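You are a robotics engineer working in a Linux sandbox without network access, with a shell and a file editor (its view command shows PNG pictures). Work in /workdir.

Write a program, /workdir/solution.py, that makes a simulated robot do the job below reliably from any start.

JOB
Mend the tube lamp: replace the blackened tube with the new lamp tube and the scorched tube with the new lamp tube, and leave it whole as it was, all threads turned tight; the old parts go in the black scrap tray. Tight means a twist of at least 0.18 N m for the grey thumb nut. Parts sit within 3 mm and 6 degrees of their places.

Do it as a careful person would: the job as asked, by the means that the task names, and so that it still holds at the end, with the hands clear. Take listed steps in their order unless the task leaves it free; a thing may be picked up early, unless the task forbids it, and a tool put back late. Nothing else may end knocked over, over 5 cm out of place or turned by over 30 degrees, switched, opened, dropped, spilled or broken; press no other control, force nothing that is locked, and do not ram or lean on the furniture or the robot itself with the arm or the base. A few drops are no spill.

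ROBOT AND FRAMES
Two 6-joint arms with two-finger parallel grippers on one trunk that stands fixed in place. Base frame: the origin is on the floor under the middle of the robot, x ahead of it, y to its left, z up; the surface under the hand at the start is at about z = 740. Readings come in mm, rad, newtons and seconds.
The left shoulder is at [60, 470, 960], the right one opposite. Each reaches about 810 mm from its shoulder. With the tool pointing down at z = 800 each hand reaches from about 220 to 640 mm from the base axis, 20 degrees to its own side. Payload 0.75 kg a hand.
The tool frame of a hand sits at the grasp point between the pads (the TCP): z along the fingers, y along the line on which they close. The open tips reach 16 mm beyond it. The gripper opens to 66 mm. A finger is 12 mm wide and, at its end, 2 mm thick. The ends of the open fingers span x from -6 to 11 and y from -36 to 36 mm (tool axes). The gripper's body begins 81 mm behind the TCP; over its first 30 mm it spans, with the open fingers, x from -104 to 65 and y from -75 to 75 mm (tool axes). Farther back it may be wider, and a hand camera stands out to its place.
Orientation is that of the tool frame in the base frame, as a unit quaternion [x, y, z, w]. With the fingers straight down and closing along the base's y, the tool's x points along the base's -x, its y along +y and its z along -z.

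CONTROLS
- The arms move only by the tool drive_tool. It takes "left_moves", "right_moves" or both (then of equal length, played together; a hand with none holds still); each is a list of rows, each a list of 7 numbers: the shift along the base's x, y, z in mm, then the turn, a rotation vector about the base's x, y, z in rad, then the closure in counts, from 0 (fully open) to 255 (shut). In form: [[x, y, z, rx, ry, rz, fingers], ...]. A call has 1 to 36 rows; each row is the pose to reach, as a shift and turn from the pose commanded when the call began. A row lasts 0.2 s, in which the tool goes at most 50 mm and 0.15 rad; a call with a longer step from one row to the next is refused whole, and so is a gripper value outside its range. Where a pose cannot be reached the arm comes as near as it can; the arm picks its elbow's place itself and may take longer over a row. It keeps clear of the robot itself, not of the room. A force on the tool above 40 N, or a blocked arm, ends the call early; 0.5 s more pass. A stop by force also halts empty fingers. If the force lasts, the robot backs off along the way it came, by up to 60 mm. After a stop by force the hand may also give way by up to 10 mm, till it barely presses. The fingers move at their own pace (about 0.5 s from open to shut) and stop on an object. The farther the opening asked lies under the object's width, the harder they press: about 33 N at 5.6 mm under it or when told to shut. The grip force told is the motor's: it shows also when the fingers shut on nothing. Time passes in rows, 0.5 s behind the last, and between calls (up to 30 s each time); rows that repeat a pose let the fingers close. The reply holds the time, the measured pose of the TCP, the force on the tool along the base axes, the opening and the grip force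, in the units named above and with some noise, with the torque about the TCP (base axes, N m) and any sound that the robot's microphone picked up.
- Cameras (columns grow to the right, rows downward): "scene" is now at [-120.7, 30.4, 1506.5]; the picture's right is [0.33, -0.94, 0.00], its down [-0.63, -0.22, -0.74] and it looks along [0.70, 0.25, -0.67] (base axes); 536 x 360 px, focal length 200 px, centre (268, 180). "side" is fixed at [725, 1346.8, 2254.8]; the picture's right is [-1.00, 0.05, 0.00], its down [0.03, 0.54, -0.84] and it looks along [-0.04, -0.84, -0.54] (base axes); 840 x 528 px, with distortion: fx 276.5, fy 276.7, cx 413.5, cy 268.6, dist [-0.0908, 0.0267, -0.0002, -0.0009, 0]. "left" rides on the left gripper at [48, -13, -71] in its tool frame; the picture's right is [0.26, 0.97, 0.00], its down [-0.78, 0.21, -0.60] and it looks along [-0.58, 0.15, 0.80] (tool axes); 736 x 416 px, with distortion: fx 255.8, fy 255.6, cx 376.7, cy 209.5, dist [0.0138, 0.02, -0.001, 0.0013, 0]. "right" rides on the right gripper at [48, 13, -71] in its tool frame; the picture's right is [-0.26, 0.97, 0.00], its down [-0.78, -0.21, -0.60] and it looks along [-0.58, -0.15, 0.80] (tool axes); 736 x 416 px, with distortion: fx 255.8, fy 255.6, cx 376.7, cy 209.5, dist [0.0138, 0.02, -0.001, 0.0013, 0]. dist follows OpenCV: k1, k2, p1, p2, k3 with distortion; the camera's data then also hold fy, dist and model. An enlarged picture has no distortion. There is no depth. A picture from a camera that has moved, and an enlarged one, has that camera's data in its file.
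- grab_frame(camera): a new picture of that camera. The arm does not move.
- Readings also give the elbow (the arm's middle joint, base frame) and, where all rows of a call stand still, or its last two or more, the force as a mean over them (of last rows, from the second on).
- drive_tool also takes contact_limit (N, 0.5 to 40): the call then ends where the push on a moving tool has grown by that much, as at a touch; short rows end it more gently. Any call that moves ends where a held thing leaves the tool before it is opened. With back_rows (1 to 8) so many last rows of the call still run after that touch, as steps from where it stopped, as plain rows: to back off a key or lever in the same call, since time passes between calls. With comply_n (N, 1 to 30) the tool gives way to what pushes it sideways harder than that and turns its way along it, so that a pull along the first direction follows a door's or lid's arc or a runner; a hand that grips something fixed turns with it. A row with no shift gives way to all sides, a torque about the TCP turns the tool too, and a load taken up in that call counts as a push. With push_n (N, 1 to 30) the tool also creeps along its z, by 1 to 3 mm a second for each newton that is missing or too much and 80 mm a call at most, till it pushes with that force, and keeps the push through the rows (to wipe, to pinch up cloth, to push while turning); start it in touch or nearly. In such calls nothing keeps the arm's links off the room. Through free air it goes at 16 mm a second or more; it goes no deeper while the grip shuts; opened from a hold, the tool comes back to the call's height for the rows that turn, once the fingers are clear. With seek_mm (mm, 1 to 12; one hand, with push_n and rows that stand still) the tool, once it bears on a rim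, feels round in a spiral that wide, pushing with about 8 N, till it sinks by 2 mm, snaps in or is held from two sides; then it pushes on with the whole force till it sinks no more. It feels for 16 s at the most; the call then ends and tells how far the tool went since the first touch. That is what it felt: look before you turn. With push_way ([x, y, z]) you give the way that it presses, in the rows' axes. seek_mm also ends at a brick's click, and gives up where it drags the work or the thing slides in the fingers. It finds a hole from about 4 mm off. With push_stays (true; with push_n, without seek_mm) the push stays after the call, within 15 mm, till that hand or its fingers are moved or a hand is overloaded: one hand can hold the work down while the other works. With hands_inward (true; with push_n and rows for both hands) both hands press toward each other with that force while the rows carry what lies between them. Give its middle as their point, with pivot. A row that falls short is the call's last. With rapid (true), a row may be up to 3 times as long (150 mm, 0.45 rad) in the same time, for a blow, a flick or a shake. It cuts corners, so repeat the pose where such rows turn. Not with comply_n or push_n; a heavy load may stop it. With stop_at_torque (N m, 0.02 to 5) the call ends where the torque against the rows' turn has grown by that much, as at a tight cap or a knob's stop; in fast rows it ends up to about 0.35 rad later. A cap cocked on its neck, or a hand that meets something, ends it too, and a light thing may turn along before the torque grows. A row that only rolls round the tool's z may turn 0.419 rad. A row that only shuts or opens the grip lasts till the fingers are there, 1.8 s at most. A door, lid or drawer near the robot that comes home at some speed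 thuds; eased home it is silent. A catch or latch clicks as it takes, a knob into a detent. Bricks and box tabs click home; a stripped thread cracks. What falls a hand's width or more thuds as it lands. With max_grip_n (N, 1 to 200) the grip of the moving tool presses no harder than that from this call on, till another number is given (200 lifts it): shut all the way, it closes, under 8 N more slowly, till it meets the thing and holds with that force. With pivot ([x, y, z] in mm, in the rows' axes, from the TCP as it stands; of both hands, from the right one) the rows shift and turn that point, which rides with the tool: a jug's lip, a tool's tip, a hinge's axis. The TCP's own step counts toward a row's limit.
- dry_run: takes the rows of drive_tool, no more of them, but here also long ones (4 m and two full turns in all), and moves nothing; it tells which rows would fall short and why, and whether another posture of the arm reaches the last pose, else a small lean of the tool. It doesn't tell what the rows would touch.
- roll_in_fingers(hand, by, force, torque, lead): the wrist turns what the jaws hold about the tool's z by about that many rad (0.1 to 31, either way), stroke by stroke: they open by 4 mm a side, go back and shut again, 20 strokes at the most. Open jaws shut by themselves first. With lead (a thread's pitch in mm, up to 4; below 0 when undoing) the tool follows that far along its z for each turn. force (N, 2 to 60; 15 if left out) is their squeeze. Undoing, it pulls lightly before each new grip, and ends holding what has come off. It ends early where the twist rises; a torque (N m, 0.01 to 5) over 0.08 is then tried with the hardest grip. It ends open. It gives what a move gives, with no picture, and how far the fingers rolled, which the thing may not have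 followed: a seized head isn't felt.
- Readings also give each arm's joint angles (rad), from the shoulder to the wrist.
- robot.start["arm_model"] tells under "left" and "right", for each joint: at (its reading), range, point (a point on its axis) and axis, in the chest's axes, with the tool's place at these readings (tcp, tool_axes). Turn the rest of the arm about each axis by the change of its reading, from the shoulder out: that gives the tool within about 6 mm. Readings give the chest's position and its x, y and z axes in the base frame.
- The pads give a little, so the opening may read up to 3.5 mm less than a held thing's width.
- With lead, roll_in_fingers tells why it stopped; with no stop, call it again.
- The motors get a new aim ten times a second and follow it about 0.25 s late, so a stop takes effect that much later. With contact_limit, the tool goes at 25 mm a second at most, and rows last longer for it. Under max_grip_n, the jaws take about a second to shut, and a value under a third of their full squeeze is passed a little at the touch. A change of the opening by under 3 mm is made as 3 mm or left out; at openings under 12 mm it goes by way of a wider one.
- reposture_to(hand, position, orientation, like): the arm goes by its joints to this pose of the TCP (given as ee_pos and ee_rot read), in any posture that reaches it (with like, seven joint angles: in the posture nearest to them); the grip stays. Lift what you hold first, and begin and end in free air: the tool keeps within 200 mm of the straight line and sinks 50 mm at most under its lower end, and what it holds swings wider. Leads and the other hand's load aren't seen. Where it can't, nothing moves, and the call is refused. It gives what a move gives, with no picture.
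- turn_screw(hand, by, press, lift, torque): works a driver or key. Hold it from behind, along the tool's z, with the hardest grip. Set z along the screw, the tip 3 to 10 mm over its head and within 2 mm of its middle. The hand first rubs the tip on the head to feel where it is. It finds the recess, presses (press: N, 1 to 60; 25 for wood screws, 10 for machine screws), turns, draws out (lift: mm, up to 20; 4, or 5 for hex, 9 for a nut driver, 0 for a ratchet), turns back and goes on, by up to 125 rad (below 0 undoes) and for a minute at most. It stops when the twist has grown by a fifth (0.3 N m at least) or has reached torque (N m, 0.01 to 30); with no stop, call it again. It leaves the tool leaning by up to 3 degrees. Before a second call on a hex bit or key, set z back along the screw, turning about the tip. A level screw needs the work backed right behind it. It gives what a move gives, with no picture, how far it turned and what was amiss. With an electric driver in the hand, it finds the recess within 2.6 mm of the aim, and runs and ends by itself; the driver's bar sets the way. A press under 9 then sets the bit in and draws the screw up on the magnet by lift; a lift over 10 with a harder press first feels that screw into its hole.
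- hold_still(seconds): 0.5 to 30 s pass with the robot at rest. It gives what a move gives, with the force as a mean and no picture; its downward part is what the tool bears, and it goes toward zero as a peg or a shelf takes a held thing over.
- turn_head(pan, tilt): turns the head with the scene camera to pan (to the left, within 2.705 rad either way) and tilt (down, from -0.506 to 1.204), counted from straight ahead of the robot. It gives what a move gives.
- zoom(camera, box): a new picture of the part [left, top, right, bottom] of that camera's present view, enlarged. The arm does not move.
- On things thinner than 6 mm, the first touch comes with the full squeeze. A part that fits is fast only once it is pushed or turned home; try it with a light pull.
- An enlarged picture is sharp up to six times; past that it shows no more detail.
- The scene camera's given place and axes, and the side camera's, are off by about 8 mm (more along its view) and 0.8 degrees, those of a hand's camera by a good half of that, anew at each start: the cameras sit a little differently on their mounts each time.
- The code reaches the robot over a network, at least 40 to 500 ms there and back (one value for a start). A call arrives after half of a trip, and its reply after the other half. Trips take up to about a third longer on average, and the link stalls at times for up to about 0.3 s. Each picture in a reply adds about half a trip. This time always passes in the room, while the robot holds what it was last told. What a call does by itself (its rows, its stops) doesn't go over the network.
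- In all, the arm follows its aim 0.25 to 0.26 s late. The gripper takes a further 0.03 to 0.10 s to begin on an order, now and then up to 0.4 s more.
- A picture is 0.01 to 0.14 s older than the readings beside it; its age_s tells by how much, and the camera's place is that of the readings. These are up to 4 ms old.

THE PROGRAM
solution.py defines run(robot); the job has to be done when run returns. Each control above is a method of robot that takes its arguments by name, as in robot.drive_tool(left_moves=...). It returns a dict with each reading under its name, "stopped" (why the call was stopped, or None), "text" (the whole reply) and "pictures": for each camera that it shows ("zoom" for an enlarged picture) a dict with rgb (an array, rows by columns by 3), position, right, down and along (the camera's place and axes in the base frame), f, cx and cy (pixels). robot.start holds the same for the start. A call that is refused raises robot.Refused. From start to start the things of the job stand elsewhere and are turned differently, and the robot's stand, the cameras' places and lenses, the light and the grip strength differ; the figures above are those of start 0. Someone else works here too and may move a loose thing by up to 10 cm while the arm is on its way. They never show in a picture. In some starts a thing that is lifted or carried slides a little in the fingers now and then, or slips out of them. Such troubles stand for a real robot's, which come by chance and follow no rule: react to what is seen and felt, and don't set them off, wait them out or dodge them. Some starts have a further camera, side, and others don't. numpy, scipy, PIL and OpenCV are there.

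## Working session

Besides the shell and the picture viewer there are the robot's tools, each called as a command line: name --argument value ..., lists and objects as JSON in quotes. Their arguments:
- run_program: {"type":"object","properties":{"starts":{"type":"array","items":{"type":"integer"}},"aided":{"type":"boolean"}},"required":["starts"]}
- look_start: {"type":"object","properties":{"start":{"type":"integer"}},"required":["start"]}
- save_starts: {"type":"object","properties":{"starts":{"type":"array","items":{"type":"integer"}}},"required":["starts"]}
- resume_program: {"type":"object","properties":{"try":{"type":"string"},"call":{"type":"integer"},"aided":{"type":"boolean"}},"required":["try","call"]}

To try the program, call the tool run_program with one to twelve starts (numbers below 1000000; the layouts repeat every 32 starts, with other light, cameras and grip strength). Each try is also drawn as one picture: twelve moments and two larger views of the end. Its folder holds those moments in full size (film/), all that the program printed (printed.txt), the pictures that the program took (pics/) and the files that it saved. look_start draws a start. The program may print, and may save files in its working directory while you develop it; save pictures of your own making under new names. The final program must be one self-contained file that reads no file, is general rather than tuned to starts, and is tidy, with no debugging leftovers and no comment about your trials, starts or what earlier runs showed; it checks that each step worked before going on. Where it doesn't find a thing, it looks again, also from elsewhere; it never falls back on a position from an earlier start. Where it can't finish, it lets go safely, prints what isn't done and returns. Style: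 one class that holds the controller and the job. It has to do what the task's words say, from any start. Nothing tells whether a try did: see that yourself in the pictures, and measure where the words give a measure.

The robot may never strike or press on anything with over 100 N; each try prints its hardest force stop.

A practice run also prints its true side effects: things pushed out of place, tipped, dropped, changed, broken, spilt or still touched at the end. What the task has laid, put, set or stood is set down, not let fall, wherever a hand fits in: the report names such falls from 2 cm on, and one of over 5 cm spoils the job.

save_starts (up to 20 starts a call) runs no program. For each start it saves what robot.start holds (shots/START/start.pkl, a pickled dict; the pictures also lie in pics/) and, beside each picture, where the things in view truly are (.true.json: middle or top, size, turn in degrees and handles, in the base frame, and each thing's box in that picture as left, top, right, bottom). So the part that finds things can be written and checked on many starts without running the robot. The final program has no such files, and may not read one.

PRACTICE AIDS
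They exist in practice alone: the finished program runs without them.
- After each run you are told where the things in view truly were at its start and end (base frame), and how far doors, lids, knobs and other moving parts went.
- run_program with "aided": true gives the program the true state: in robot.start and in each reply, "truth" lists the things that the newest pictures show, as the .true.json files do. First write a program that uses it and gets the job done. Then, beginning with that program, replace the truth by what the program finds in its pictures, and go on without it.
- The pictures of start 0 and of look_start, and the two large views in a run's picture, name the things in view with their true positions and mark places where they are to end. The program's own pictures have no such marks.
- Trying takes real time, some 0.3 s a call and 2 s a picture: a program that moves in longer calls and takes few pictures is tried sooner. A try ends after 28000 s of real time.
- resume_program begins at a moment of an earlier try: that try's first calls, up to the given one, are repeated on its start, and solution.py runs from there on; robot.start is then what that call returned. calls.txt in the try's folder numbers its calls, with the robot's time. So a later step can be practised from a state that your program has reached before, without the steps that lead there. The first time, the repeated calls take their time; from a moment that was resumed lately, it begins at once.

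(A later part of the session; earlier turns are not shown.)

```bash
cd /workdir && cat src/f_plan.py && cat src/a_geo.py
```

```text
    # ---- planning

    def room(self, *things):
        """The distance of each of the map's cells from the trays, the loose things and the given ones."""
        covered = [footprint(thing.pose, thing.box) for thing in (self.stock, self.scrap, *self.loose, *things)]
        return depths(~np.any(covered, 0))

    def from_lamp(self):
        return depths(~footprint(self.lamp.pose, LAMP_BOX))

    def hand_is_clear(self, poses, *obstacles):
        """For a stack of poses, whether the hand's body keeps off the lamp, the clutter and any (map, height) given."""
        body = hand_points(poses)[:, HAND_POINTS[:, 2] < -50]
        clear = np.ones(len(poses), bool)
        for distances, height in ((self.from_lamp(), 124), (self.from_clutter, 250), *obstacles):
            clear &= ((map_values(distances, body) > 12) | (body[..., 2] > TABLE + height)).all(1)
        return clear

    def holder_margin(self, lamps):
        """The right arm's margin for pressing on the middle of the lamp's rear housing."""
        place = facing(self.right, lamps @ shift(0, 125, FLANGE))
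        return np.max([self.lifted_margin(self.right, place @ pinch([0, 0, 0], 0, lean), 30) for lean in (35, 50)], 0)

    def holder_grip(self, socket, brace):
        """How the right hand best presses on the lamp, in line with a socket and clear of the left hand there."""
        arm, lamp, grips, worth = self.right, resting(self.lamp), [], []
        places = [shift(x, y, FLANGE) for x in range(-75, 116, 38) for y in (114 - brace, 128 - brace)] + [shift(124, y, 88) for y in (-45, 45)]
        tilts = list(product(range(-40, 41, 20), range(20, 61, 10), (0, 90, -90, 150, -150)))
        for swing, lean, roll in tilts:
            tilt = hand([0, 0, 0], swing, lean) @ turn(Z, roll)
            tips = apply(tilt, TIPS)
            grips += list(facing(arm, lamp @ places) @ shift(*-tips[tips[:, 2].argmin()]) @ tilt)
            worth += [-abs(place[0, 3] - SOCKETS[socket][0, 3]) / 4 - abs(place[1, 3] - 100) / 20
                      - abs(swing) / 8 - ((lean - 30) / 8) ** 2 - abs(roll) / 50 for place in places]
        grips, worth = np.array(grips), worth + np.random.default_rng(self.tries).normal(0, 2 * self.tries, len(worth))
        worth -= 40 * np.maximum(abs(solve(arm, grips)[:, 5]) - 2.55, 0)
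        clear = self.hand_is_clear(grips, (self.room(), 80), (-self.from_edge, 45))
        margins = self.lifted_margin(arm, grips, 30)
        usable = np.flatnonzero(clear & (margins > 0))
        busy = [lamp @ SOCKETS[socket] @ shift(0, y, z) @ BASE_GRIP for y, z in ((2, 0), (-18, 0), (-18, 35), (0, 35), (-30, 70), (-30, 120))]
        if len(usable):
            gaps = hand_gaps(grips[usable], busy)
            best = (worth[usable] + 2 * np.minimum(gaps, 30) + 400 * np.minimum(margins[usable], 0.08)).argmax()
            g = inverse(lamp) @ grips[usable[best]]; print("holder", socket, apply(g, [5, 0, 16])[:2].round(), tilts[usable[best] // len(places)], gaps[best].round(), margins[usable[best]].round(2))  #D
            if gaps[best] > 18:
                return inverse(lamp) @ grips[usable[best]]
        return None

    def nut_margins(self, lamps, side):
        return np.array([self.lifted_margin(arm, facing(arm, lamps @ shift(side * STUD_X, 0, FLANGE)) @ NUT_GRIP, 30)
                         for arm in self.arms])

    def working_margin(self, lamps):
        """How well the arms reach all that they have to do on the lamp, for a stack of its poses."""
        margins = [self.lifted_margin(self.left, lamps @ socket @ shift(y=y) @ BASE_GRIP, 40)
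                   for socket in SOCKETS[::3] for y in (4, -18)]
        margins += [self.nut_margins(lamps, side).max(0) for side in SIDES]
        return np.min([*margins, self.holder_margin(lamps)], 0)

    def choose_grip(self, thing, *poses):
        """The arm and the grip that suit a thing best in all of these poses."""
        def worth(option):
            arm, grip = option
            return min(*self.lifted_margin(arm, np.array(poses) @ grip), 0.2) - 0.3 * (1 + grip[2, 2]) - 0.01 * arm.sign
        arm, grip = max(((arm, grip) for arm in self.arms for grip in thing.grips), key=worth)
        if self.margin(arm, np.array(poses) @ grip).min() < 0:
            raise RuntimeError(f"the {thing.name} is out of reach")
        return arm, grip

    def plate_margins(self, plate, poses):
        """The margins for holding the hood or the reflector, by arm and grip."""
        return np.array([self.lifted_margin(arm, poses @ grip, 70) for arm in self.arms for grip in plate.grips])

    def plate_places(self, plate, room, overhang):
        """The poses in which a plate can lie on the table, and how clear of other things each is."""
        points = MAP_POINTS[::2, ::2][(np.minimum(room, self.from_clutter)[::2, ::2] > 80) & (self.from_edge[::2, ::2] > 50)]
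        places = arrange(points[points[:, 0] < 720] - plate.box[0][2] * Z, np.arange(-180, 180, 10))
        clear = np.min([least(self.from_clutter, places, plate.box) - 10, least(room, places, plate.box),
                        least(self.from_edge, places, plate.box) + overhang], 0)
        return places[clear > 5], clear[clear > 5]

    def way_is_clear(self, plate, start, end):
        """Whether a plate can be carried from one pose to the other without coming near the clutter."""
        arm, grip = self.choose_grip(plate, start, end)
        path = self.route(arm, solve(arm, start @ grip) - arm.offsets, end @ grip, 200, 1)
        poses = np.array([forward(arm, q + arm.offsets) for q in path]) @ inverse(grip)
        return least(self.from_clutter, poses, plate.box).min() > 15

    def lamp_can_slide(self, goal, room):
        """Whether the lamp gets to a pose without coming nearer to anything than it is now, or than is safe."""
        here = resting(self.lamp)
        step = difference(goal, here)
        poses = np.array([shift(*share * step[:3]) @ here @ rotation(share * step[3:]) for share in np.linspace(0, 1, 9)])
        gaps = least(np.minimum(room, self.from_clutter), poses, LAMP_BOX)
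        return gaps.min() >= min(gaps[0] - 2, 12)

    def plan_bench(self, stay):
        """Where the lamp is best worked on (None: where it is), and where its hood can wait meanwhile.

        stay is what it is worth, in mm of dragging, to leave the lamp where it stands."""
        here, room = resting(self.lamp), self.room()
        steps = np.array([[x, y, 0] for x in range(-150, 151, 10) for y in range(-300, 201, 10)])
        lamps = np.concatenate([[here], arrange(here[:3, 3] + steps, yaw_of(here) + np.arange(-70, 21, 10))])
        cost = np.linalg.norm(lamps[:, :2, 3] - here[:2, 3], axis=1) + 3 * np.degrees(np.arccos(np.clip(lamps[:, :2, 0] @ here[:2, 0], -1, 1)))
        cost += 1.2 * np.maximum(waist_lever(self.left, lamps) - 250, 0)
        spare = np.min([least(self.from_clutter, lamps, LAMP_BOX) - 10, least(self.from_edge, lamps, LAMP_BOX),
                        least(room, lamps, LAMP_BOX) - 35, 100 * self.working_margin(lamps) - 2], 0)
        spare[0] = min(least(room, lamps[:1], LAMP_BOX)[0] - 35, 100 * self.working_margin(here) - 2)
        cost[1:] += 12 * np.maximum(12 - spare[1:], 0)
        cost[0] += (150 - 40 * spare[0]) * (spare[0] < 0) - stay

        hoods, clear = self.plate_places(self.hood, room, 40)
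        reaches = self.plate_margins(self.hood, hoods) > 0.08

        plans = []
        for k in np.argsort(cost)[:250]:
            if plans and cost[k] > min(plan.cost for plan in plans):
                break
            usable = np.flatnonzero(reaches[self.plate_margins(self.hood, lamps[k]) > (0.12 if k else 0.03)].any(0))
            if not len(usable) or not self.lamp_can_slide(lamps[k], room):
                continue
            gap = np.minimum(clear[usable], least(depths(~footprint(lamps[k], LAMP_BOX)), hoods[usable], HOOD_BOX) - 6 * (k > 0))
            extra = 8 * np.maximum(28 - gap, 0) + np.linalg.norm(hoods[usable, :2, 3] - lamps[k][:2, 3], axis=1) / 20
            for j in shortlist(extra):
                if gap[j] > 5 and self.way_is_clear(self.hood, lamps[k], hoods[usable[j]]):
                    plans.append(Record(lamp=lamps[k] if k else None, hood=hoods[usable[j]], cost=cost[k] + extra[j]))
                    plans[-1].gap, plans[-1].spare = gap[j], spare[k]  #D
                    break
        if not plans:
            raise RuntimeError("there is no room for the hood")
        return min(plans, key=lambda plan: plan.cost)

    def reflector_place(self):
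        """Where the reflector can wait: on the table if there is room, else on the hood."""
        plate, lamp = self.reflector, resting(self.lamp)
        places, clear = self.plate_places(plate, self.room(self.lamp, Record(pose=self.hood.place, box=HOOD_BOX)), 0)
        reached = (self.plate_margins(plate, places) > 0.08)[self.plate_margins(plate, lamp) > 0.03].any(0)
        places, clear = places[reached], clear[reached]
        for k in shortlist(8 * np.maximum(30 - clear, 0) + np.linalg.norm(places[:, :2, 3] - lamp[:2, 3], axis=1) / 20):
            if clear[k] > 10 and self.way_is_clear(plate, lamp, places[k]):
                print("reflector place", places[k][:2, 3], clear[k].round())  #D
                return places[k]
        return None

    def nut_place(self, arm):
        """A bare spot near the arm's hand where a nut is out of the way and the hand has room round it."""
        plates = [Record(pose=plate.place, box=plate.box) for plate in (self.hood, self.reflector) if plate.place is not None]
        from_tall = np.minimum(self.from_lamp(), self.from_clutter)[::2, ::2].ravel()
        from_low = np.minimum(self.room(*plates) - 10, self.from_edge)[::2, ::2].ravel()
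        places = facing(arm, arrange(MAP_POINTS[::2, ::2].reshape(-1, 3), [0]))
        clear = np.min([from_tall - 110, from_low - 35, 50 * self.lifted_margin(arm, places @ NUT_GRIP, 80) - 5], 0)
        far = np.linalg.norm(places[:, :3, 3] - self.tool(arm)[:3, 3], axis=1)
        best = (np.minimum(clear, 15) + np.minimum(from_tall, 170) / 20 - far / 100).argmax()
        print("nut place", places[best][:2, 3], clear[best].round(), from_tall[best].round())  #D
        return places[best]

    def nut_grip(self, nut):
        """A grip on a loose nut, as upright as the things round it allow; another one at each try."""
        grips = np.array([pinch(3 * Z, heading, lean) for lean in (0, 20, -20, 35)
                          for heading in sorted(range(-150, 151, 30), key=abs)])
        usable = grips[self.hand_is_clear(nut.pose @ grips) & (self.lifted_margin(nut.arm, nut.pose @ grips) > 0.03)]
        if not len(usable):
            raise InterruptedError("the hand can't get at the nut")
        return usable[self.tries % len(usable)]

    def bare_place(self, arm):
        """A spot of the table where the hand can leave whatever it carries."""
        thing = arm.thing
        room = np.min([self.room(self.lamp), self.from_edge, self.from_clutter - 40], 0)
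        places = arrange(MAP_POINTS[::4, ::4].reshape(-1, 3) - thing.box[0][2] * Z, range(0, 360, 20))
        reach = 150 * self.lifted_margin(arm, places @ inverse(arm.held))
        return places[np.minimum(least(room, places, thing.box), reach).argmax()]
"""Mend the tube lamp. Lengths are in mm, angles in rad unless a name says degrees."""
from functools import partial
from itertools import product
from types import SimpleNamespace as Record

import cv2
import numpy as np
from scipy.optimize import least_squares
from scipy.spatial import KDTree
from scipy.spatial.transform import Rotation

X, Y, Z = np.eye(3)
ZERO = np.zeros(3)
TABLE = 740.0
PAD, TIPS = np.array([1.7, 0, 9]), np.array([[-1.3, 0, 16], [8.3, 0, 16]])


# ---------------------------------------------------------------- geometry

def shift(x=0.0, y=0.0, z=0.0):
    pose = np.eye(4)
    pose[:3, 3] = x, y, z
    return pose


def rotation(vector):
    pose = np.eye(4)
    pose[:3, :3] = cv2.Rodrigues(np.array(vector, float))[0]
    return pose


def turn(axis, degrees):
    return rotation(axis * np.radians(degrees))


def about(point, pose):
    """The motion `pose`, made about a point."""
    return shift(*point) @ pose @ shift(*-np.asarray(point, float))


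def inverse(pose):
    result = np.eye(4)
    result[:3, :3] = pose[:3, :3].T
    result[:3, 3] = -pose[:3, :3].T @ pose[:3, 3]
    return result


def apply(pose, points):
    return np.asarray(points, float) @ pose[:3, :3].T + pose[:3, 3]


def rotvec(pose):
    return Rotation.from_matrix(pose[:3, :3]).as_rotvec()


def difference(goal, pose):
    """Shift and turn, in the common frame, that lead from pose to goal."""
    return np.r_[goal[:3, 3] - pose[:3, 3], rotvec(goal @ inverse(pose))]


def norm(vector):
    return float(np.linalg.norm(vector))


def unit(vectors):
    return vectors / (np.linalg.norm(vectors, axis=-1, keepdims=True) + 1e-12)


def yaw_of(pose):
    return np.degrees(np.arctan2(pose[1, 0], pose[0, 0]))


def tipped(x, y, z, front=0.0, left=0.0):
    """A plate's pose from its seat, with its front and its left side lowered by so many degrees."""
    return shift(x, y, z) @ about(84 * Z, turn(X, front) @ turn(Y, -left))


def on_table(x, y, yaw):
    return shift(x, y, TABLE) @ turn(Z, yaw)


def levelled(pose, point):
    """The pose, turned level about a point of its own frame."""
    return shift(*apply(pose, point)) @ turn(Z, yaw_of(pose)) @ shift(*-point)


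def hand(point, heading, lean=0.0):
    """Tool pose, fingers down; the camera looks, and the fingers lean, toward the heading."""
    return shift(*point) @ turn(Z, heading) @ turn(Y, 180 - lean)


def pinch(point, heading, lean=0.0):
    """Tool pose with the pads' middle over a point and the lowest fingertip at its height."""
    pose = hand([0, 0, 0], heading, lean)
    pad, low = apply(pose, PAD), apply(pose, TIPS)[:, 2].min()
    return shift(*(np.asarray(point) - [pad[0], pad[1], low])) @ pose


def between_pads(held):
    """A thing's pose in the tool frame once the fingers have centred and squared it."""
    k = abs(held[1, :3]).argmax()
    held = about(PAD, rotation(np.cross(held[:3, k], Y * np.sign(held[1, k])))) @ held
    return shift(y=-held[1, 3]) @ held


def lattice(low, high, pitch):
    """Points that fill a box."""
    ticks = (np.linspace(a, b, int((b - a) / pitch) + 2) for a, b in zip(low, high))
    return np.stack(np.meshgrid(*ticks), -1).reshape(-1, len(low))


def shortlist(costs):
    """Some indices by rising cost, close together among the cheapest and ever farther apart."""
    return np.argsort(costs)[np.unique(np.geomspace(1, len(costs), 30).astype(int)) - 1] if len(costs) else []


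def ease(count):
    return (1 - np.cos(np.pi * np.arange(1, count + 1) / count)) / 2


# ---------------------------------------------------------------- the arms

UPPER, OFFSET, FOREARM, WRIST, REACH = 300.0, 59.7, 300.0, 199.7, 603.0
JOINTS = [0, 1, 3, 4, 5, 6]
STIFFNESS = np.array([62.0, 300, 300, 60, 160, 9])
JOINT_LOW = np.array([-2.6, -1.4, 0.40, -1.9, 0.25, -2.97])
JOINT_HIGH = np.array([2.6, 1.17, 2.90, 1.9, 2.13, 2.97])
JOINT_END = 3.0
HAND_BOXES = (((-29, -45, -70), (27, 45, -35)), ((-30, -78, -97), (30, 78, -70)), ((30, -36, -100), (65, 36, -62)),
              ((-104, -35, -140), (-30, 35, -85)), ((-36, -42, -240), (36, 42, -97)))
HAND_POINTS = np.concatenate([lattice(*box, 22) for box in HAND_BOXES])


def chain(arm, q):
    """The frames of the six joints and of the tool."""
    frames = [shift(*arm.shoulder) @ rotation(arm.sign * q[0] * Z)]
    for step, axis, angle in ((shift(), Y, q[1]), (shift(OFFSET, 0, UPPER), Y, q[2]),
                              (shift(z=FOREARM), arm.sign * Z, q[3]), (shift(), Y, q[4]),
                              (shift(), arm.sign * Z, q[5]), (shift(z=WRIST), Z, 0.0)):
        frames.append(frames[-1] @ step @ rotation(axis * angle))
    return frames


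def forward(arm, q):
    return chain(arm, q)[-1]


def jacobian(arm, q):
    frames = chain(arm, q)
    roll = arm.sign * Z
    axes = [f[:3, :3] @ a for f, a in zip(frames, (roll, Y, Y, roll, Y, roll))]
    return np.array([np.r_[np.cross(a, frames[-1][:3, 3] - f[:3, 3]), a]
                     for f, a in zip(frames, axes)]).T


def solve(arm, pose):
    """Joint angles for a tool pose, or for a stack of poses; one too far away gives a straight elbow."""
    wrist = pose[..., :3, 3] - WRIST * pose[..., :3, 2] - arm.shoulder
    azimuth = np.arctan2(wrist[..., 1], wrist[..., 0])
    upper, kink = np.hypot(OFFSET, UPPER), np.arctan2(OFFSET, UPPER)
    elbow = np.arccos(np.clip(((wrist ** 2).sum(-1) - upper ** 2 - FOREARM ** 2) / (2 * upper * FOREARM), -1, 1))
    lift = (np.arctan2(np.hypot(wrist[..., 0], wrist[..., 1]), wrist[..., 2])
            - np.arctan2(FOREARM * np.sin(elbow), upper + FOREARM * np.cos(elbow)))
    forearm = Rotation.from_euler("ZY", np.stack([azimuth, lift + elbow], -1)).as_matrix()
    m = np.moveaxis(forearm.swapaxes(-1, -2) @ pose[..., :3, :3], (-2, -1), (0, 1))
    return np.stack([arm.sign * azimuth, lift - kink, elbow + kink, arm.sign * np.arctan2(m[1, 2], m[0, 2]),
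                     np.arccos(np.clip(m[2, 2], -1, 1)), arm.sign * np.arctan2(m[2, 1], -m[2, 0])], -1)


def gravity(q):
    """Levers of the arm's own weight at each joint, in m."""
    fore = np.sin(q[1] + q[2])
    grip = fore * np.cos(q[4]) + np.cos(q[1] + q[2]) * np.sin(q[4]) * np.cos(q[3])
    elbow = 0.3 * fore + 0.07 * grip
    return np.array([0, 0.3 * np.sin(q[1]) + 0.06 * np.cos(q[1]) + elbow * 0.7, elbow,
                     0.3 * fore * np.sin(q[4]) * np.sin(q[3]), 0.3 * grip, 0])


def hand_points(poses):
    poses = np.array(poses)
    return HAND_POINTS @ poses[:, :3, :3].swapaxes(1, 2) + poses[:, None, :3, 3]


def hand_gaps(poses, others):
    """How far a hand at each of a stack of poses stays from one at any of the other poses, up to 60 mm."""
    distances, _ = KDTree(hand_points(others).reshape(-1, 3)).query(hand_points(poses), distance_upper_bound=60)
    return np.minimum(distances.min(1), 60)


def facing(arm, poses):
    """The poses' places, turned about the vertical so that their x points away from the arm's shoulder."""
    outward = unit((poses[..., :3, 3] - arm.shoulder) * [1, 1, 0])
    result = poses.copy()
    result[..., :3, :3] = np.stack([outward, np.cross(Z, outward), 0 * outward + Z], -1)
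    return result


def waist_lever(arm, poses):
    """The lever that a push along a pose's y has about the arm's first joint, which is the softest."""
    return abs(np.cross(poses[..., :3, 3] - arm.shoulder, poses[..., :3, 1])[..., 2])


def within_reach(arm, pose):
    """The pose, drawn in level toward the shoulder as far as the arm's length demands."""
    wrist = apply(pose, -WRIST * Z) - arm.shoulder
    excess = norm(wrist[:2]) - np.sqrt(max((REACH - 4) ** 2 - wrist[2] ** 2, 0))
    return shift(*-max(excess, 0) * unit(wrist[:2])) @ pose


# ---------------------------------------------------------------- the map of the table

MAP_LOW, MAP_HIGH, MAP_CELL = np.array([150.0, -750.0]), np.array([900.0, 950.0]), 5.0
MAP_POINTS = np.dstack([*np.meshgrid(*(np.arange(a, b, MAP_CELL) for a, b in zip(MAP_LOW, MAP_HIGH))),
                        np.full(((MAP_HIGH - MAP_LOW) / MAP_CELL).astype(int)[::-1], TABLE)])


def corners(low, high):
    return np.array([[x, y, z] for x in (low[0], high[0]) for y in (low[1], high[1]) for z in (low[2], high[2])], float)


def footprint(pose, box, grow=0.0):
    cells = (apply(pose, corners(*np.array(box) + [[-grow], [grow]]))[:, :2] - MAP_LOW) / MAP_CELL
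    covered = np.zeros(MAP_POINTS.shape[:2], np.uint8)
    return cv2.fillConvexPoly(covered, cv2.convexHull(cells.round().astype(np.int32)), 1) > 0


def depths(region):
    """How far each cell lies inside a region of the map; below zero outside it."""
    inside = np.pad(region, 1).astype(np.uint8)
    distance = cv2.distanceTransform(inside, cv2.DIST_L2, 5) - cv2.distanceTransform(1 - inside, cv2.DIST_L2, 5)
    return distance[1:-1, 1:-1] * MAP_CELL


def map_values(field, points):
    cells = np.clip(((points[..., :2] - MAP_LOW) / MAP_CELL).round().astype(int), 0, np.array(field.shape[::-1]) - 1)
    return field[cells[..., 1], cells[..., 0]]


def least(field, poses, box):
    """The least value of a map under a box, for each of a stack of poses."""
    points = lattice(box[0][:2], box[1][:2], 30) @ poses[:, :2, :2].swapaxes(1, 2) + poses[:, None, :2, 3]
    return map_values(field, points).min(1)


def arrange(points, yaws):
    """A stack of level poses: each of the points with each of the yaws."""
    poses = np.repeat([turn(Z, yaw) for yaw in yaws], len(points), 0)
    poses[:, :3, 3] = np.tile(points, (len(yaws), 1))
    return poses
```

```bash
cd /workdir && sed -n 1,330p src/g_job.py
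```

```text
    # ---- the lamp as a whole

    def drag_lamp(self, goal):
        """Slide the closed lamp over the table by its handle, which takes most of its weight."""
        lamp = self.lamp
        arm, grip = self.choose_grip(self.hood, resting(lamp), goal)
        self.close_in(arm, lamp, grip, 40)
        self.hood.pose = lamp.pose
        self.grasp(arm, self.hood)
        target = shift(z=lamp.pose[2, 3] - goal[2, 3]) @ goal @ inverse(arm.held)
        try:
            self.move(arm, shift(z=4) @ self.tool(arm), speed=15, free=False, force=7 * Z)
            self.show(arm, "unloaded", lamp.pose @ inverse(arm.held))  #D
            extra = np.zeros(6)
            for _ in range(3):
                aim = shift(*extra[:2], 4) @ about(target[:3, 3], rotation(extra[5] * Z)) @ target
                self.move(arm, aim, speed=35, spin=0.15, free=False, force=7 * Z)
                rest = difference(target, self.tool(arm))
                self.show(arm, f"dragged {np.degrees(rest[5]):.1f}", target)  #D
                if norm(rest[:2]) < 5 and abs(rest[5]) < 0.04:
                    break
                extra += np.clip(0.7 * rest, -np.array([10, 10, 0, 0, 0, 0.03]), [10, 10, 0, 0, 0, 0.03])
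            self.move(arm, shift(z=target[2, 3] - 1 - self.tool(arm)[2, 3]) @ self.tool(arm), speed=15, free=False)
        finally:
            lamp.pose = self.tool(arm) @ arm.held
        self.let_go(arm, 26)
        self.move(arm, shift(z=60) @ self.tool(arm), speed=60)
        if not self.refine(arm, lamp, 40, (10, 10, 2.5, 0.5, 0.5, 6)):
            self.find(arm, lamp)
        self.park(arm)

    def make_plate(self, name, shape, box, grip_level, **handling):
        return make_thing(name, shape, box, self.lamp.pose, squeeze=200, mounted=True, slip=(5, 0.7, 3, 1.5, 3, 1), tilts=TILTS,
                          grips=[pinch(grip_level * Z, heading, lean) for heading in (0, 180) for lean in LEANS],
                          shuns=(self.stock, self.scrap), **handling)

    def arrange_bench(self):
        """Bring the lamp to where the arms can work on it, if it isn't there, and choose places for its plates."""
        self.hood = self.make_plate("hood", hood_model(), HOOD_BOX, 119, width=17.5, floors=(0, -88.5), way=HOOD_WAY,
                                    bare=open_lamp(reflector=True), covered=closed_lamp())
        self.reflector = self.make_plate("reflector", reflector_model(), REFLECTOR_BOX, 88.5, width=7.2, floors=(0, 30, -37.5, -57),
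                                         way=REFLECTOR_WAY, bare=open_lamp(range(4)), covered=self.hood.bare)
        self.home = self.lamp.pose
        for stay in (50, 150, 250, 1e4):
            plan = self.plan_bench(stay)
            print("plan", None if plan.lamp is None else difference(plan.lamp, resting(self.lamp)), plan.hood[:2, 3], plan.gap, plan.spare)  #D
            if plan.lamp is None:
                break
            self.attempt(self.drag_lamp, plan.lamp)
        self.hood.place = plan.hood
        self.reflector.place = self.reflector_place()

    def put_lamp_home(self):
        for _ in range(3):
            off = difference(self.home @ shift(y=33), resting(self.lamp) @ shift(y=33))
            if norm(off[:2]) < 20 and abs(off[5]) < 0.14:
                break
            self.attempt(self.drag_lamp, self.home)

    def hold_lamp(self, socket, brace):
        """Press the lamp onto the table with the right hand, and brace it by so many N toward its rear."""
        arm, lamp = self.right, self.lamp
        self.hover(arm, lamp, inverse(lamp.pose) @ self.aimed(arm, apply(lamp.pose, [70, 50, 95]), 230), 44)
        grip = self.holder_grip(socket, brace)
        if grip is None:
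            return self.park(arm)
        self.travel(arm, shift(z=45) @ lamp.pose @ grip)
        self.refine(arm, lamp, 12, (3, 3, 2, 0.4, 0.4, 1))
        self.grip(arm, 0, 200)
        self.move(arm, shift(z=8) @ lamp.pose @ grip, speed=50)
        self.settle(arm, shift(z=8) @ lamp.pose @ grip, 1.2)
        self.move(arm, shift(z=-3) @ lamp.pose @ grip, speed=20, free=False)
        self.press(arm, -23 * Z)
        self.press(arm, -23 * Z + brace * lamp.pose[:3, 1])
        self.show(arm, "holding", lamp.pose @ shift(*grip[:3, 3]))  #D
        if norm(difference(self.tool(arm), lamp.pose @ grip)[:3]) > 14:
            raise InterruptedError("the right hand slid off the lamp")

    def release_lamp(self):
        """Take the left hand out of the way, and then the right one off the lamp."""
        self.park(self.left)
        self.relax(self.right)
        self.move(self.right, shift(z=30) @ self.tool(self.right), speed=60)

    # ---- nuts

    def make_nut(self, side):
        """The nut on one side of the lamp, with the arm that turns it: the left one unless the right reaches better."""
        left, right = np.minimum(self.nut_margins(self.lamp.pose, side), 0.2)
        return make_thing("nut", nut_model(), NUT_BOX, self.lamp.pose, width=NUT_WIDTH, squeeze=25, mounted=True,
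                          slip=(2, 1, 2, 1, 1, 0.1), floors=(0, FLANGE + 3), swing=0, side=side, height=0.0,
                          arm=self.right if right > left + 0.01 else self.left)

    def stud(self, arm, side):
        return facing(arm, self.lamp.pose @ shift(side * STUD_X, 0, FLANGE))

    def plan_strokes(self, nut):
        """The headings between which the wrist can turn on a nut's stud."""
        arm, headings = nut.arm, np.arange(-178, 179, 2.0)
        rolls = solve(arm, np.array([self.stud(arm, nut.side) @ turn(Z, h) @ NUT_GRIP for h in headings]))[:, 5] - arm.offsets[5]
        free = headings[abs(rolls) < JOINT_HIGH[5] - 0.04]
        return Record(arm=arm, side=nut.side, first=free[0], last=free[-1], span=(free[-1] - free[0]) / 360, grip=NUT_GRIP)

    def on_stud(self, plan, heading, height):
        return self.stud(plan.arm, plan.side) @ shift(z=height) @ turn(Z, heading) @ plan.grip

    def stroke(self, plan, start, end, height, rise=0.0):
        """Joint angles that carry the fingers round the stud."""
        count = int(abs(end - start) / 22) + 3
        shares = np.cumsum(np.minimum(np.minimum(np.arange(1, count + 1), np.arange(count, 0, -1)), 2.5))
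        return [solve(plan.arm, self.on_stud(plan, start + s * (end - start), height + s * rise)) - plan.arm.offsets
                for s in shares / shares[-1]]

    def nut_comes_off(self, plan, heading, height):
        """Pull on the nut; if it holds, the lamp's side comes up with it."""
        arm = plan.arm
        self.move(arm, self.on_stud(plan, heading, height + 8), speed=30, free=False)
        view = self.look(arm)
        fit = locate(view, self.lamp.shape, resting(self.lamp), (4, 4, 5, 1.5, 2, 1.5), 15)
        gap = (view.tool @ inverse(plan.grip))[2, 3] - apply(fit.pose, [plan.side * STUD_X, 0, FLANGE])[2] - height
        short = self.on_stud(plan, heading, height + 8)[2, 3] - view.tool[2, 3]
        self.show(arm, f"pulled: gap {gap:.1f} short {short:.1f} share {fit.share:.2f} {fit.support:.0f} {fit.spread[2]:.1f}", self.stud(arm, plan.side))  #D
        return (gap if fit.share > 0.7 and fit.spread[2] < 2.5 else 5) - 2 * max(short, 0) > 2

    def undo_nut(self, nut):
        """Turn a nut off its stud; it ends in the fingers."""
        plan = self.plan_strokes(nut)
        arm, lamp = plan.arm, self.lamp
        self.close_in(arm, lamp, inverse(lamp.pose) @ self.on_stud(plan, 0, nut.height + 1), 44)
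        self.play(arm, self.stroke(plan, 0, plan.first, nut.height + 1), rapid=True)
        while nut.height < 11:
            self.refine(arm, lamp, 12, (2, 2, 1, 0.3, 0.3, 1))
            self.settle(arm, self.on_stud(plan, plan.first, nut.height), 1.2)
            self.play(arm, 0.0, self.stroke(plan, plan.first, plan.last, nut.height, plan.span), rapid=True, max_grip_n=25)
            self.show(arm, f"undone {nut.height + plan.span:.2f}", self.stud(arm, nut.side))  #D
            if abs(self.width(arm) - nut.width) > 3.5:
                nut.pose, nut.mounted = self.stud(arm, nut.side), nut.height < 4 or self.width(arm) > 8
                raise InterruptedError("the fingers missed the nut")
            nut.height += plan.span
            if nut.height > 4 and self.nut_comes_off(plan, plan.last, nut.height):
                arm.thing, arm.held, nut.mounted = nut, inverse(NUT_GRIP), False
                self.move(arm, self.on_stud(plan, plan.last, 30), speed=40)
                return self.play(arm, self.stroke(plan, plan.last, 0, 30), rapid=True)
            self.play(arm, self.on_stud(plan, plan.last, nut.height), 44.0,
                      self.stroke(plan, plan.last, plan.first, nut.height), rapid=True)
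        raise RuntimeError("a nut doesn't come off")

    def take_nut(self, nut):
        """Get a nut squarely into the fingers; one that can only be had at a slant is first moved to a better place."""
        arm = nut.arm
        for _ in range(3):
            if not arm.thing:
                nut.pose = facing(arm, nut.pose)
                self.hover(arm, nut, NUT_GRIP @ shift(z=-70), 44)
                nut.pose = facing(arm, nut.pose)
                self.pick(arm, nut, self.nut_grip(nut))
            if arm.held[2, 2] < -0.97:
                arm.held = shift(*arm.held[:3, 3]) @ turn(Y, 180)
                return
            self.put_down(arm, self.nut_place(arm))
        raise InterruptedError("the nut can't be taken squarely")

    def remove_nut(self, nut):
        if nut.mounted:
            self.undo_nut(nut)
        self.take_nut(nut)
        self.put_down(nut.arm, self.nut_place(nut.arm))
        self.set_loose(nut, True)
        self.park(nut.arm)

    def find_stud(self, plan, nudges):
        """Set the nut down here and there on the stud's end; give its height once it has sunk over it, else None."""
        arm, top = plan.arm, 12.0
        for nudge in nudges:
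            self.settle(arm, shift(*nudge) @ self.on_stud(plan, plan.last, top + 3), 0.5)
            self.show(arm, "over stud", self.on_stud(plan, plan.last, 0))  #D
            self.move(arm, shift(*nudge) @ self.on_stud(plan, plan.last, 4.5), speed=12, free=False)
            self.show(arm, "on stud", self.on_stud(plan, plan.last, 0))  #D
            height = difference(self.tool(arm), self.on_stud(plan, plan.last, 0))[2]
            if height < top - 2.6:
                return height
            top = max(top, height)
        return None

    def start_nut(self, nut):
        """Set a nut on its stud and turn it until it holds."""
        plan = self.plan_strokes(nut)
        arm, lamp = plan.arm, self.lamp
        self.take_nut(nut)
        self.hover(arm, lamp, inverse(lamp.pose) @ self.on_stud(plan, 0, 45))
        for radius, count in ((1.3, 6), (2.4, 10), (1.3, 6)):
            self.move(arm, self.on_stud(plan, 0, 18), speed=50)
            self.fix_held(arm)
            self.refine(arm, lamp, 12, (3, 3, 2, 0.4, 0.4, 1))
            plan.grip = shift(*-(NUT_GRIP @ arm.held)[:3, 3]) @ NUT_GRIP
            self.play(arm, self.stroke(plan, 0, plan.last, 17), rapid=True)
            self.refine(arm, lamp, 12, (2, 2, 1, 0.3, 0.3, 1))
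            heading, height = plan.last, self.find_stud(plan, [ZERO, *ring(0, radius, count)["points"]])
            if height is not None:
                self.play(arm, self.stroke(plan, plan.last, plan.first, min(height, 7) - 3.2, -plan.span), rapid=True)
                self.show(arm, "started", self.on_stud(plan, plan.first, 0))  #D
                heading = plan.first
                if not self.nut_comes_off(plan, heading, 5.5):
                    self.move(arm, self.on_stud(plan, heading, 5.5), speed=30, free=False)
                    nut.mounted, nut.height = True, 5.5
                    self.set_loose(nut, False)
                    return self.leave_nut(arm)
            self.move(arm, self.on_stud(plan, heading, 18), speed=30)
        raise InterruptedError("the nut doesn't take the thread")

    def leave_nut(self, arm):
        self.let_go(arm, 20)
        self.move(arm, shift(z=45) @ self.tool(arm), speed=60, free=False)

    def run_nut_down(self, nut):
        """Turn a nut down its stud with a light grip, which slips before the thread can suffer."""
        plan = self.plan_strokes(nut)
        arm, lamp, heading = plan.arm, self.lamp, 0
        self.close_in(arm, lamp, inverse(lamp.pose) @ self.on_stud(plan, 0, nut.height + 1), 44)
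        for _ in range(int(nut.height / plan.span) + 2):
            self.play(arm, 44.0, self.stroke(plan, heading, plan.last, nut.height + 1), rapid=True)
            self.refine(arm, lamp, 12, (2, 2, 1, 0.3, 0.3, 1))
            self.settle(arm, self.on_stud(plan, plan.last, nut.height), 1.2)
            if abs(self.grip(arm, 0, 12) - nut.width) > 3.5:
                raise InterruptedError("the fingers missed the nut")
            top, nut.height, heading = nut.height, max(nut.height - plan.span, 0), plan.first
            try:
                self.play(arm, self.stroke(plan, plan.last, plan.first, top, nut.height - top), rapid=True)
            except InterruptedError:
                break
            self.show(arm, f"done up {top - plan.span:.2f} twist {self.twist(arm):.2f}", self.stud(arm, nut.side))  #D
            if self.twist(arm) > 0.11:
                break
        self.leave_nut(arm)

    def tighten_nut(self, nut):
        """Turn a nut on in small steps with the full grip; tell whether it has got tight.

        The wrist's friction blurs the twist, so only what holds over three steps in a row counts."""
        plan = self.plan_strokes(nut)
        arm, lamp = plan.arm, self.lamp
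        self.close_in(arm, lamp, inverse(lamp.pose) @ self.on_stud(plan, 15, 0.5), 44)
        self.move(arm, self.on_stud(plan, 10, 0.5))
        idle, twists, reached = max(self.twist(arm), 0), [0, 0], 0
        if abs(self.grip(arm, 0, 200) - nut.width) > 3.5:
            raise InterruptedError("the fingers missed the nut")
        for heading in range(8, -50, -2):
            self.move(arm, self.on_stud(plan, heading, 0.5), free=False)
            twists.append(self.twist(arm) - idle)
            reached = max(reached, min(twists[-3:]))
            self.show(arm, f"tighten {heading:.1f} twist {twists[-1]:.2f} idle {idle:.2f}", self.stud(arm, nut.side))  #D
            if reached >= FIRM:
                break
        self.leave_nut(arm)
        return reached >= TIGHT

    def refit_nut(self, nut):
        if not nut.mounted:
            self.start_nut(nut)
        for _ in range(4):
            self.run_nut_down(nut)
            if self.tighten_nut(nut):
                return self.park(nut.arm)
        raise InterruptedError("the nut doesn't get tight")

    # ---- hood and reflector

    def remove_plate(self, plate):
        arm = self.holder_of(plate)
        place = resting(self.hood) @ shift(z=52) if plate.place is None else plate.place
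        if not arm:
            arm, grip = self.choose_grip(plate, self.lamp.pose if plate.mounted else plate.pose, place)
            if plate.mounted:
                self.close_in(arm, self.lamp, grip, plate.width + 22)
                plate.pose = self.lamp.pose
                self.grasp(arm, plate)
                plate.mounted, self.lamp.shape = False, plate.bare
                self.move(arm, shift(z=24) @ self.tool(arm), shift(z=60) @ self.tool(arm), speed=25, free=False)
                self.fix_held(arm)
            else:
                self.pick(arm, plate, grip)
        self.put_down(arm, place)
        self.set_loose(plate, True)
        self.park(arm)

    def plate_sits(self, arm, plate):
        """Take the hand up from a plate, and see on the way whether it lies level and all the way down."""
        lamp = shift(z=arm.rise) @ resting(self.lamp)
        for _ in range(3):
            self.move(arm, shift(z=23) @ self.tool(arm), speed=60)
            view = self.look(arm)
            part = self.askew(view, plate, locate(view, plate.shape, lamp, (4, 4, 3, 1, 1.5, 1.5), 12), lamp)
            block(view, apply(part.pose, corners(*np.array(plate.box) + [[-1, -1, 25], [1, 1, -14]])))
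            frame = locate(view, open_lamp(), lamp, (2, 2, 1, 0.3, 0.3, 1), 12)
            offset = about(-90 * Z, inverse(frame.pose) @ part.pose)
            offset = np.r_[offset[:3, 3], np.degrees(rotvec(offset))]
            print("   sits", offset[:3], offset[3:], frame.spread[:3], part.spread[:3], f"{frame.share:.2f} {frame.support:.0f} {part.share:.2f}")  #D
            self.tubes("sits", "lamp " + plate.name)  #D
            if part.share > 0.7 and (abs(offset) < 1.7 + 1.5 * (frame.spread + part.spread)).all():
                return True
        return False

    def seat_plate(self, arm, plate, nudge):
        """Lead a plate along its way into the seat; tell whether it went all the way down."""
        self.fix_held(arm)
        seat = levelled(self.lamp.pose, FLANGE * Z) @ shift(*nudge)
        goals = [seat @ pose @ inverse(arm.held) for pose, _, _ in plate.way]
        self.move(arm, goals[0], speed=25, free=False)
        self.settle(arm, goals[0], 0.7)
        self.show(arm, f"lead {about(-90 * Z, inverse(seat) @ self.tool(arm) @ arm.held)[:3, 3]}", seat)  #D
        for goal, (_, push, slack) in list(zip(goals, plate.way))[1:]:
            self.move(arm, goal, speed=12, spin=0.1, free=False, force=seat[:3, :3] @ push)
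            o = about(-90 * Z, inverse(seat) @ self.tool(arm) @ arm.held); self.show(arm, f"way {o[:3, 3]} {np.degrees(rotvec(o))} short {self.tool(arm)[2, 3] - goal[2, 3]:.1f}", seat)  #D
            if self.tool(arm)[2, 3] > goal[2, 3] + slack:
                self.move(arm, shift(z=5) @ goals[0], speed=25, free=False)
                return False
        return True

    def refit_plate(self, plate):
        """Put a plate back. It hides the lamp from the hand, so the lamp is looked at beforehand."""
        lamp = self.lamp
        if self.holder_of(plate) or norm((plate.pose - lamp.pose)[:2, 3]) < 130:
            self.remove_plate(plate)
        arm, grip = self.choose_grip(plate, plate.pose, lamp.pose)
        self.hover(arm, lamp, shift(z=45) @ grip, plate.width + 22)
        rise = arm.rise
        self.pick(arm, plate, grip)
        self.travel(arm, lamp.pose @ shift(z=55) @ inverse(arm.held))
        if not any(self.seat_plate(arm, plate, nudge) for nudge in 1.4 * NUDGES):
```

```bash
cd /workdir && sed -n 331,640p src/g_job.py
```

```text
            raise InterruptedError(f"the {plate.name} doesn't go down")
        self.let_go(arm)
        plate.level, arm.rise = TABLE, rise
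        self.set_loose(plate, False)
        if not self.plate_sits(arm, plate):
            raise InterruptedError(f"the {plate.name} doesn't sit in its place")
        plate.mounted, lamp.shape = True, plate.covered
        self.park(arm)

    # ---- tubes

    def make_tube(self, name, pose):
        return make_thing(name, tube_model(), TUBE_BOX, pose, width=BASE_WIDTH, squeeze=200, slip=(0.7, 4, 4, 4, 1, 1),
                          floors=(14, 80), swing=180, tilts=[-10 * X, 10 * X], droop=shift())

    def spent_sockets(self):
        """The sockets of the blackened and of the scorched tube, told by the colour of the glass near the base."""
        arm, lamp, colours = self.left, self.lamp, {}
        for x in (-40, 40, 0):
            self.hover(arm, lamp, pinch([x, 30, 170], 90, 15), OPEN)
            view = self.look(arm)
            for k, socket in enumerate(SOCKETS):
                points = [[s * 7.2, y, 4] for s in SIDES for y in range(-53, -29, 3)]
                colours.setdefault(k, []).extend(sample(view, apply(lamp.pose @ socket, points)))
            if min(map(len, colours.values())) > 10:
                shades = np.array([np.percentile(colours[k], 35, axis=0) for k in range(4)])
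                order = np.argsort(shades.mean(1))
                print("shades", shades.ravel())  #D
                if shades[order[1]].mean() < 0.8 * shades[order[2]].mean():
                    self.park(arm)
                    return sorted(order[:2], key=lambda k: tint(shades[k]).sum())
        raise RuntimeError("the spent tubes can't be told from the sound ones")

    def sight_tube(self):
        """Look afresh at the tube in the left hand, whose plug may be hidden, and at the lamp."""
        arm = self.left
        arm.thing.shape = tube_model(with_plug=False)
        self.fix_held(arm)
        arm.thing.shape = tube_model()
        self.refine(arm, self.lamp, 15, (4, 4, 2, 0.5, 0.5, 1.5))

    def tube_offset(self, socket, point=ZERO):
        """Where a point of the tube in the left hand is now seen from its seat."""
        self.sight_tube()
        return apply(inverse(self.lamp.pose @ SOCKETS[socket]) @ self.tool(self.left) @ self.left.held, point) - point

    def at_socket(self, socket, *offset):
        return self.lamp.pose @ SOCKETS[socket] @ shift(*offset) @ inverse(self.left.held)

    def draw_out(self, tube):
        """Take the tube in the left hand from its socket out of the lamp."""
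        arm, socket = self.left, tube.socket
        self.move(arm, self.at_socket(socket, 0, -18, 0), speed=15, free=False)
        self.settle(arm, self.at_socket(socket, 0, -18, 0), 1.5)
        tube.socket = None
        self.move(arm, self.at_socket(socket, 0, -18, 30), self.at_socket(socket, 0, -18, 70), speed=40)

    def pull_tube(self, tube, socket):
        arm, lamp = self.left, self.lamp
        self.hold_lamp(socket, 4)
        self.close_in(arm, lamp, SOCKETS[socket] @ BASE_GRIP, 44)
        self.filled.discard(socket)
        lamp.shape = open_lamp(self.filled)
        tube.pose = lamp.pose @ SOCKETS[socket] @ tube.droop
        self.grasp(arm, tube)
        self.move(arm, shift(*-18 * lamp.pose[:3, 1]) @ self.tool(arm), speed=10 + 20 * self.tries, free=False, force=-4 * Z)
        offset = self.tube_offset(socket)
        self.show(arm, f"pulled {offset}", lamp.pose)  #D
        self.tubes("pulled")  #D
        if offset[1] > -4:
            raise InterruptedError(f"the {tube.name} is still in its socket")
        tube.mounted, tube.socket, tube.level = False, socket, TABLE + 21
        self.draw_out(tube)
        self.release_lamp()

    def hand_over(self, tube):
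        """The right hand takes the tube by its glass, from the side away from the left hand."""
        giver, taker = self.left, self.right
        self.travel(taker, HANDOVER @ GLASS_GRIP @ shift(z=-150))
        self.grip(taker, 56)
        self.travel(giver, HANDOVER @ inverse(giver.held))
        self.fix_held(giver)
        tube.pose = self.tool(giver) @ giver.held
        for back, reach in ((90, 70), (35, 25)):
            self.move(taker, tube.pose @ GLASS_GRIP @ shift(z=-back), speed=60)
            view = self.look(taker)
            fit = locate(view, tube.shape, tube.pose, np.array((10, 10, 10, 3, 3, 3)) * back / 90, reach)
            self.debug("offered", view, tube.shape, fit, tube.pose)  #D
            if fit.share < 0.5:
                raise InterruptedError(f"the right hand doesn't see the {tube.name}")
            tube.pose = fit.pose
        self.move(taker, tube.pose @ GLASS_GRIP, speed=30)
        self.settle(taker, tube.pose @ GLASS_GRIP, 1.2)
        self.show(taker, "at glass", tube.pose @ GLASS_GRIP)  #D
        if abs(self.grip(taker, 0, 15) - GLASS_WIDTH) > 3.5:
            self.grip(taker, 56)
            self.move(taker, self.tool(taker) @ shift(z=-100), speed=60)
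            raise InterruptedError(f"the right hand missed the {tube.name}")
        taker.thing, giver.thing, tube.width = tube, None, self.width(taker)
        taker.held = between_pads(inverse(self.tool(taker)) @ tube.pose @ turn(Y, 180))
        self.grip(giver, 50)
        self.move(giver, self.tool(giver) @ shift(z=-70), speed=60)
        self.park(giver)

    def retrieve_tube(self, tube):
        """Pick up an old tube that has come to lie somewhere, with the hand that reaches it better."""
        tube.width = BASE_WIDTH
        self.find(min(self.arms, key=lambda arm: norm(tube.pose[:3, 3] - arm.shoulder)), tube)
        options = [(self.right, pinch([0, -12, -7], heading, lean)) for lean in (0, 25) for heading in (90, -90)]
        arm, grip = max(options + [(self.left, BASE_GRIP)],
                        key=lambda option: min(self.lifted_margin(option[0], resting(tube) @ option[1]), 0.1))
        self.park(self.arms[arm is self.left])
        self.pick(arm, tube, grip)

    def discard_tube(self, tube, socket, lane):
        if tube.mounted:
            self.pull_tube(tube, socket)
        if not self.holder_of(tube):
            self.retrieve_tube(tube)
        if self.left.thing:
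            self.hand_over(tube)
        arm, tray = self.right, self.scrap
        self.fix_held(arm)
        self.find(arm, tray)
        lies = [tray.pose @ shift(24 * lane, 0, 14) @ turn(Z, yaw) @ shift(y=63) for yaw in (0, 180)]
        self.put_down(arm, max(lies, key=lambda lie: self.margin(arm, lie @ inverse(arm.held))), 9)
        self.set_loose(tube, True)
        self.find(arm, tray)
        ends = apply(inverse(tray.pose) @ tube.pose, [[0, -140, 0], [0, 13, 0]])
        print("   in the tray", ends.ravel())  #D
        if (abs(ends) > [46, 100, 27]).any():
            raise InterruptedError(f"the {tube.name} doesn't lie in the scrap tray")
        self.park(arm)

    def push_tube_home(self, socket):
        """Push the tube, more briskly each time, till it is heard to snap in."""
        arm = self.left
        for beyond in (0, 4, 7, 10, 12, 14, 16, 18, 20):
            ahead = self.lamp.pose[:3, 1]
            if beyond:
                self.move(arm, self.at_socket(socket, 0, -8, 0), speed=10, free=False)
            force = min(10 + beyond / 5, 5500 / (waist_lever(arm, self.lamp.pose @ SOCKETS[socket]) + 1))
            self.shove(arm, self.at_socket(socket, 0, -1, 0), (beyond + 1) * ahead, force * ahead - 2 * Z)
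            self.sight_tube()
            self.show(arm, f"push {beyond} {(inverse(self.lamp.pose @ SOCKETS[socket]) @ self.tool(arm) @ arm.held)[:3, 3]}", self.lamp.pose)  #D
            if "snap" in self.replies:
                return
        raise InterruptedError("the new tube doesn't latch")

    def tube_droops(self, socket):
        """A tube that hasn't latched creeps out of its socket and droops."""
        view = self.look(self.left)
        seat = locate(view, self.lamp.shape, self.lamp.pose, (4, 4, 2, 0.5, 0.5, 1.5), 15).pose @ SOCKETS[socket]
        fit = max((locate(view, tube_model(with_plug=False), seat @ pose, (1, 2, 0.7, 1.5, 0.5, 1), 8) for pose in (shift(), DROOP)),
                  key=lambda fit: fit.score)
        offset = inverse(seat) @ fit.pose
        print("   seated?", offset[:3, 3], np.degrees(rotvec(offset)), round(fit.score))  #D
        return fit.score > 10 and offset[1, 3] < -2.5 and rotvec(offset)[0] > 0.035

    def enter_socket(self, tube, socket):
        """Lead the plug into its socket, which leaves it little play in height; the aim learns from each miss."""
        arm, aim, plug = self.left, ZERO, 13 * Y
        self.hover(arm, self.lamp, SOCKETS[socket] @ shift(0, -18, 70) @ inverse(arm.held))
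        self.move(arm, self.at_socket(socket, 0, -18, 32), speed=50)
        self.sight_tube()
        self.settle(arm, self.at_socket(socket, 0, -18, 30), 1.2)
        tube.socket = socket
        self.move(arm, self.at_socket(socket, 0, -18, 1), speed=25)
        self.sight_tube()
        for x, z, _ in np.tile(NUDGES * [1.5, 0.8, 0], (2, 1)):
            target = np.array([x, 0, z + 0.3])
            self.move(arm, self.at_socket(socket, *target + aim - 21 * Y), speed=20, free=False)
            for y, gain in ((-14, 0.8), (-6, 0.4)):
                self.move(arm, self.at_socket(socket, *target + aim + y * Y), speed=10, free=False)
                offset = self.tube_offset(socket, plug)
                self.show(arm, f"entering {offset} aim {aim}", self.lamp.pose)  #D
                aim = np.clip(aim - gain * (offset - target) * [1, 0, 1], -4, 4)
            if offset[1] > -9:
                self.move(arm, self.at_socket(socket, 0, -1, 0), speed=10, free=False, force=5 * self.lamp.pose[:3, 1])
                if self.tube_offset(socket)[1] > -5:
                    return
        raise InterruptedError("the new tube doesn't enter its socket")

    def fit_tube(self, tube, socket):
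        arm, lamp = self.left, self.lamp
        if not tube.mounted:
            if not arm.thing:
                self.pick(arm, tube, BASE_GRIP)
                self.move(arm, within_reach(arm, shift(z=100) @ self.tool(arm)))
            self.hold_lamp(socket, -4)
            self.replies = ""
            self.enter_socket(tube, socket)
            self.push_tube_home(socket)
            tube.mounted, tube.socket, tube.droop = True, None, DROOP
            self.set_loose(tube, False)
            self.let_go(arm, 13)
            self.move(arm, shift(z=25) @ self.tool(arm), speed=50)
            self.tubes("let go")  #D
        else:
            self.hover(arm, lamp, shift(z=25) @ SOCKETS[socket] @ BASE_GRIP, 44)
        droops = self.tube_droops(socket)
        self.move(arm, shift(z=35) @ self.tool(arm), speed=50)
        self.release_lamp()
        if droops:
            self.pull_tube(tube, socket)
            raise InterruptedError("the new tube didn't stay in")
        self.filled.add(socket)
        lamp.shape = open_lamp(self.filled)

    # ---- the job

    def holder_of(self, thing):
        return next((arm for arm in self.arms if arm.thing is thing), None)

    def set_loose(self, thing, loose):
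        """Note whether a thing lies about on the table."""
        self.loose = [other for other in self.loose if other is not thing] + [thing] * loose

    def withdraw(self, arm):
        """Take a hand off the work; it keeps what it carries."""
        if arm.thing and arm.thing.socket is not None:
            self.draw_out(arm.thing)
        elif not arm.thing or arm.thing.mounted:
            self.let_go(arm, 13 if self.reading[arm.name + "_finger_force"] > 3 and self.width(arm) > 4 else 0)
        self.move(arm, within_reach(arm, shift(z=max(900 - self.tool(arm)[2, 3], 5)) @ self.tool(arm)), speed=50, free=False)
        if not arm.thing or not hasattr(arm.thing, "grips"):
            self.park(arm)

    def stand_back(self):
        """Withdraw both hands; the right one goes first if the left can't."""
        try:
            self.withdraw(self.left)
        except InterruptedError:
            self.withdraw(self.right)
            self.withdraw(self.left)
        else:
            self.withdraw(self.right)

    def attempt(self, step, *arguments):
        """Do a step; after a mishap, stand back and try again."""
        for count in range(6):
            self.tries = count
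            try:
                if count:
                    self.stand_back()
                return step(*arguments)
            except InterruptedError as mishap:
                print("Trying again:", mishap)
        raise RuntimeError("a step failed six times")

    def open_up(self):
        self.nuts = [self.make_nut(side) for side in SIDES]
        for nut in self.nuts:
            self.attempt(self.remove_nut, nut)
        self.checkpoint("nuts")  #D
        for plate in (self.hood, self.reflector):
            self.attempt(self.remove_plate, plate)

    def change_tubes(self):
        spares = [self.make_tube("new tube", self.stock.pose @ slot) for slot in SLOTS]
        self.loose += spares
        sockets = self.attempt(self.spent_sockets)
        for name, socket, spare, lane in zip(("blackened tube", "scorched tube"), sockets, spares, SIDES):
            old = self.make_tube(name, self.lamp.pose @ SOCKETS[socket])
            old.mounted = True
            self.attempt(self.discard_tube, old, socket, lane)
            self.attempt(self.fit_tube, spare, socket)
            self.checkpoint(name[:5])  #D
        for arm in self.arms:
            self.park(arm)

    def close_up(self):
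        for plate in (self.reflector, self.hood):
            self.attempt(self.refit_plate, plate)
            self.checkpoint(plate.name)  #D
        for nut in self.nuts:
            self.attempt(self.refit_nut, nut)

    def give_up(self):
        """Lay down what the hands carry and take them clear."""
        for step in (self.stand_back, *[partial(self.lay_aside, arm) for arm in self.arms]):
            try:
                step()
            except (RuntimeError, InterruptedError) as trouble:
                print("While letting go:", trouble)

    def lay_aside(self, arm):
        if arm.thing:
            self.put_down(arm, self.bare_place(arm))
        self.park(arm)

    def mend(self):
        steps = [(self.survey, "find the lamp"), (self.map_table, "find the trays"), (self.arrange_bench, "make room"),
                 (self.open_up, "open the lamp"), (self.change_tubes, "change the tubes"),
                 (self.close_up, "close the lamp"), (self.put_lamp_home, "put the lamp back in its place")]
        for k, (step, _) in enumerate(steps):
            try:
                step()
                self.checkpoint(step.__name__)  #D
            except (RuntimeError, InterruptedError) as trouble:
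                traceback.print_exc(file=sys.stdout)  #D
                print(f"Stopped because {trouble}. Not done: {'; '.join(words for _, words in steps[k:])}.")
                return self.give_up()
        print("The lamp is mended.")
```

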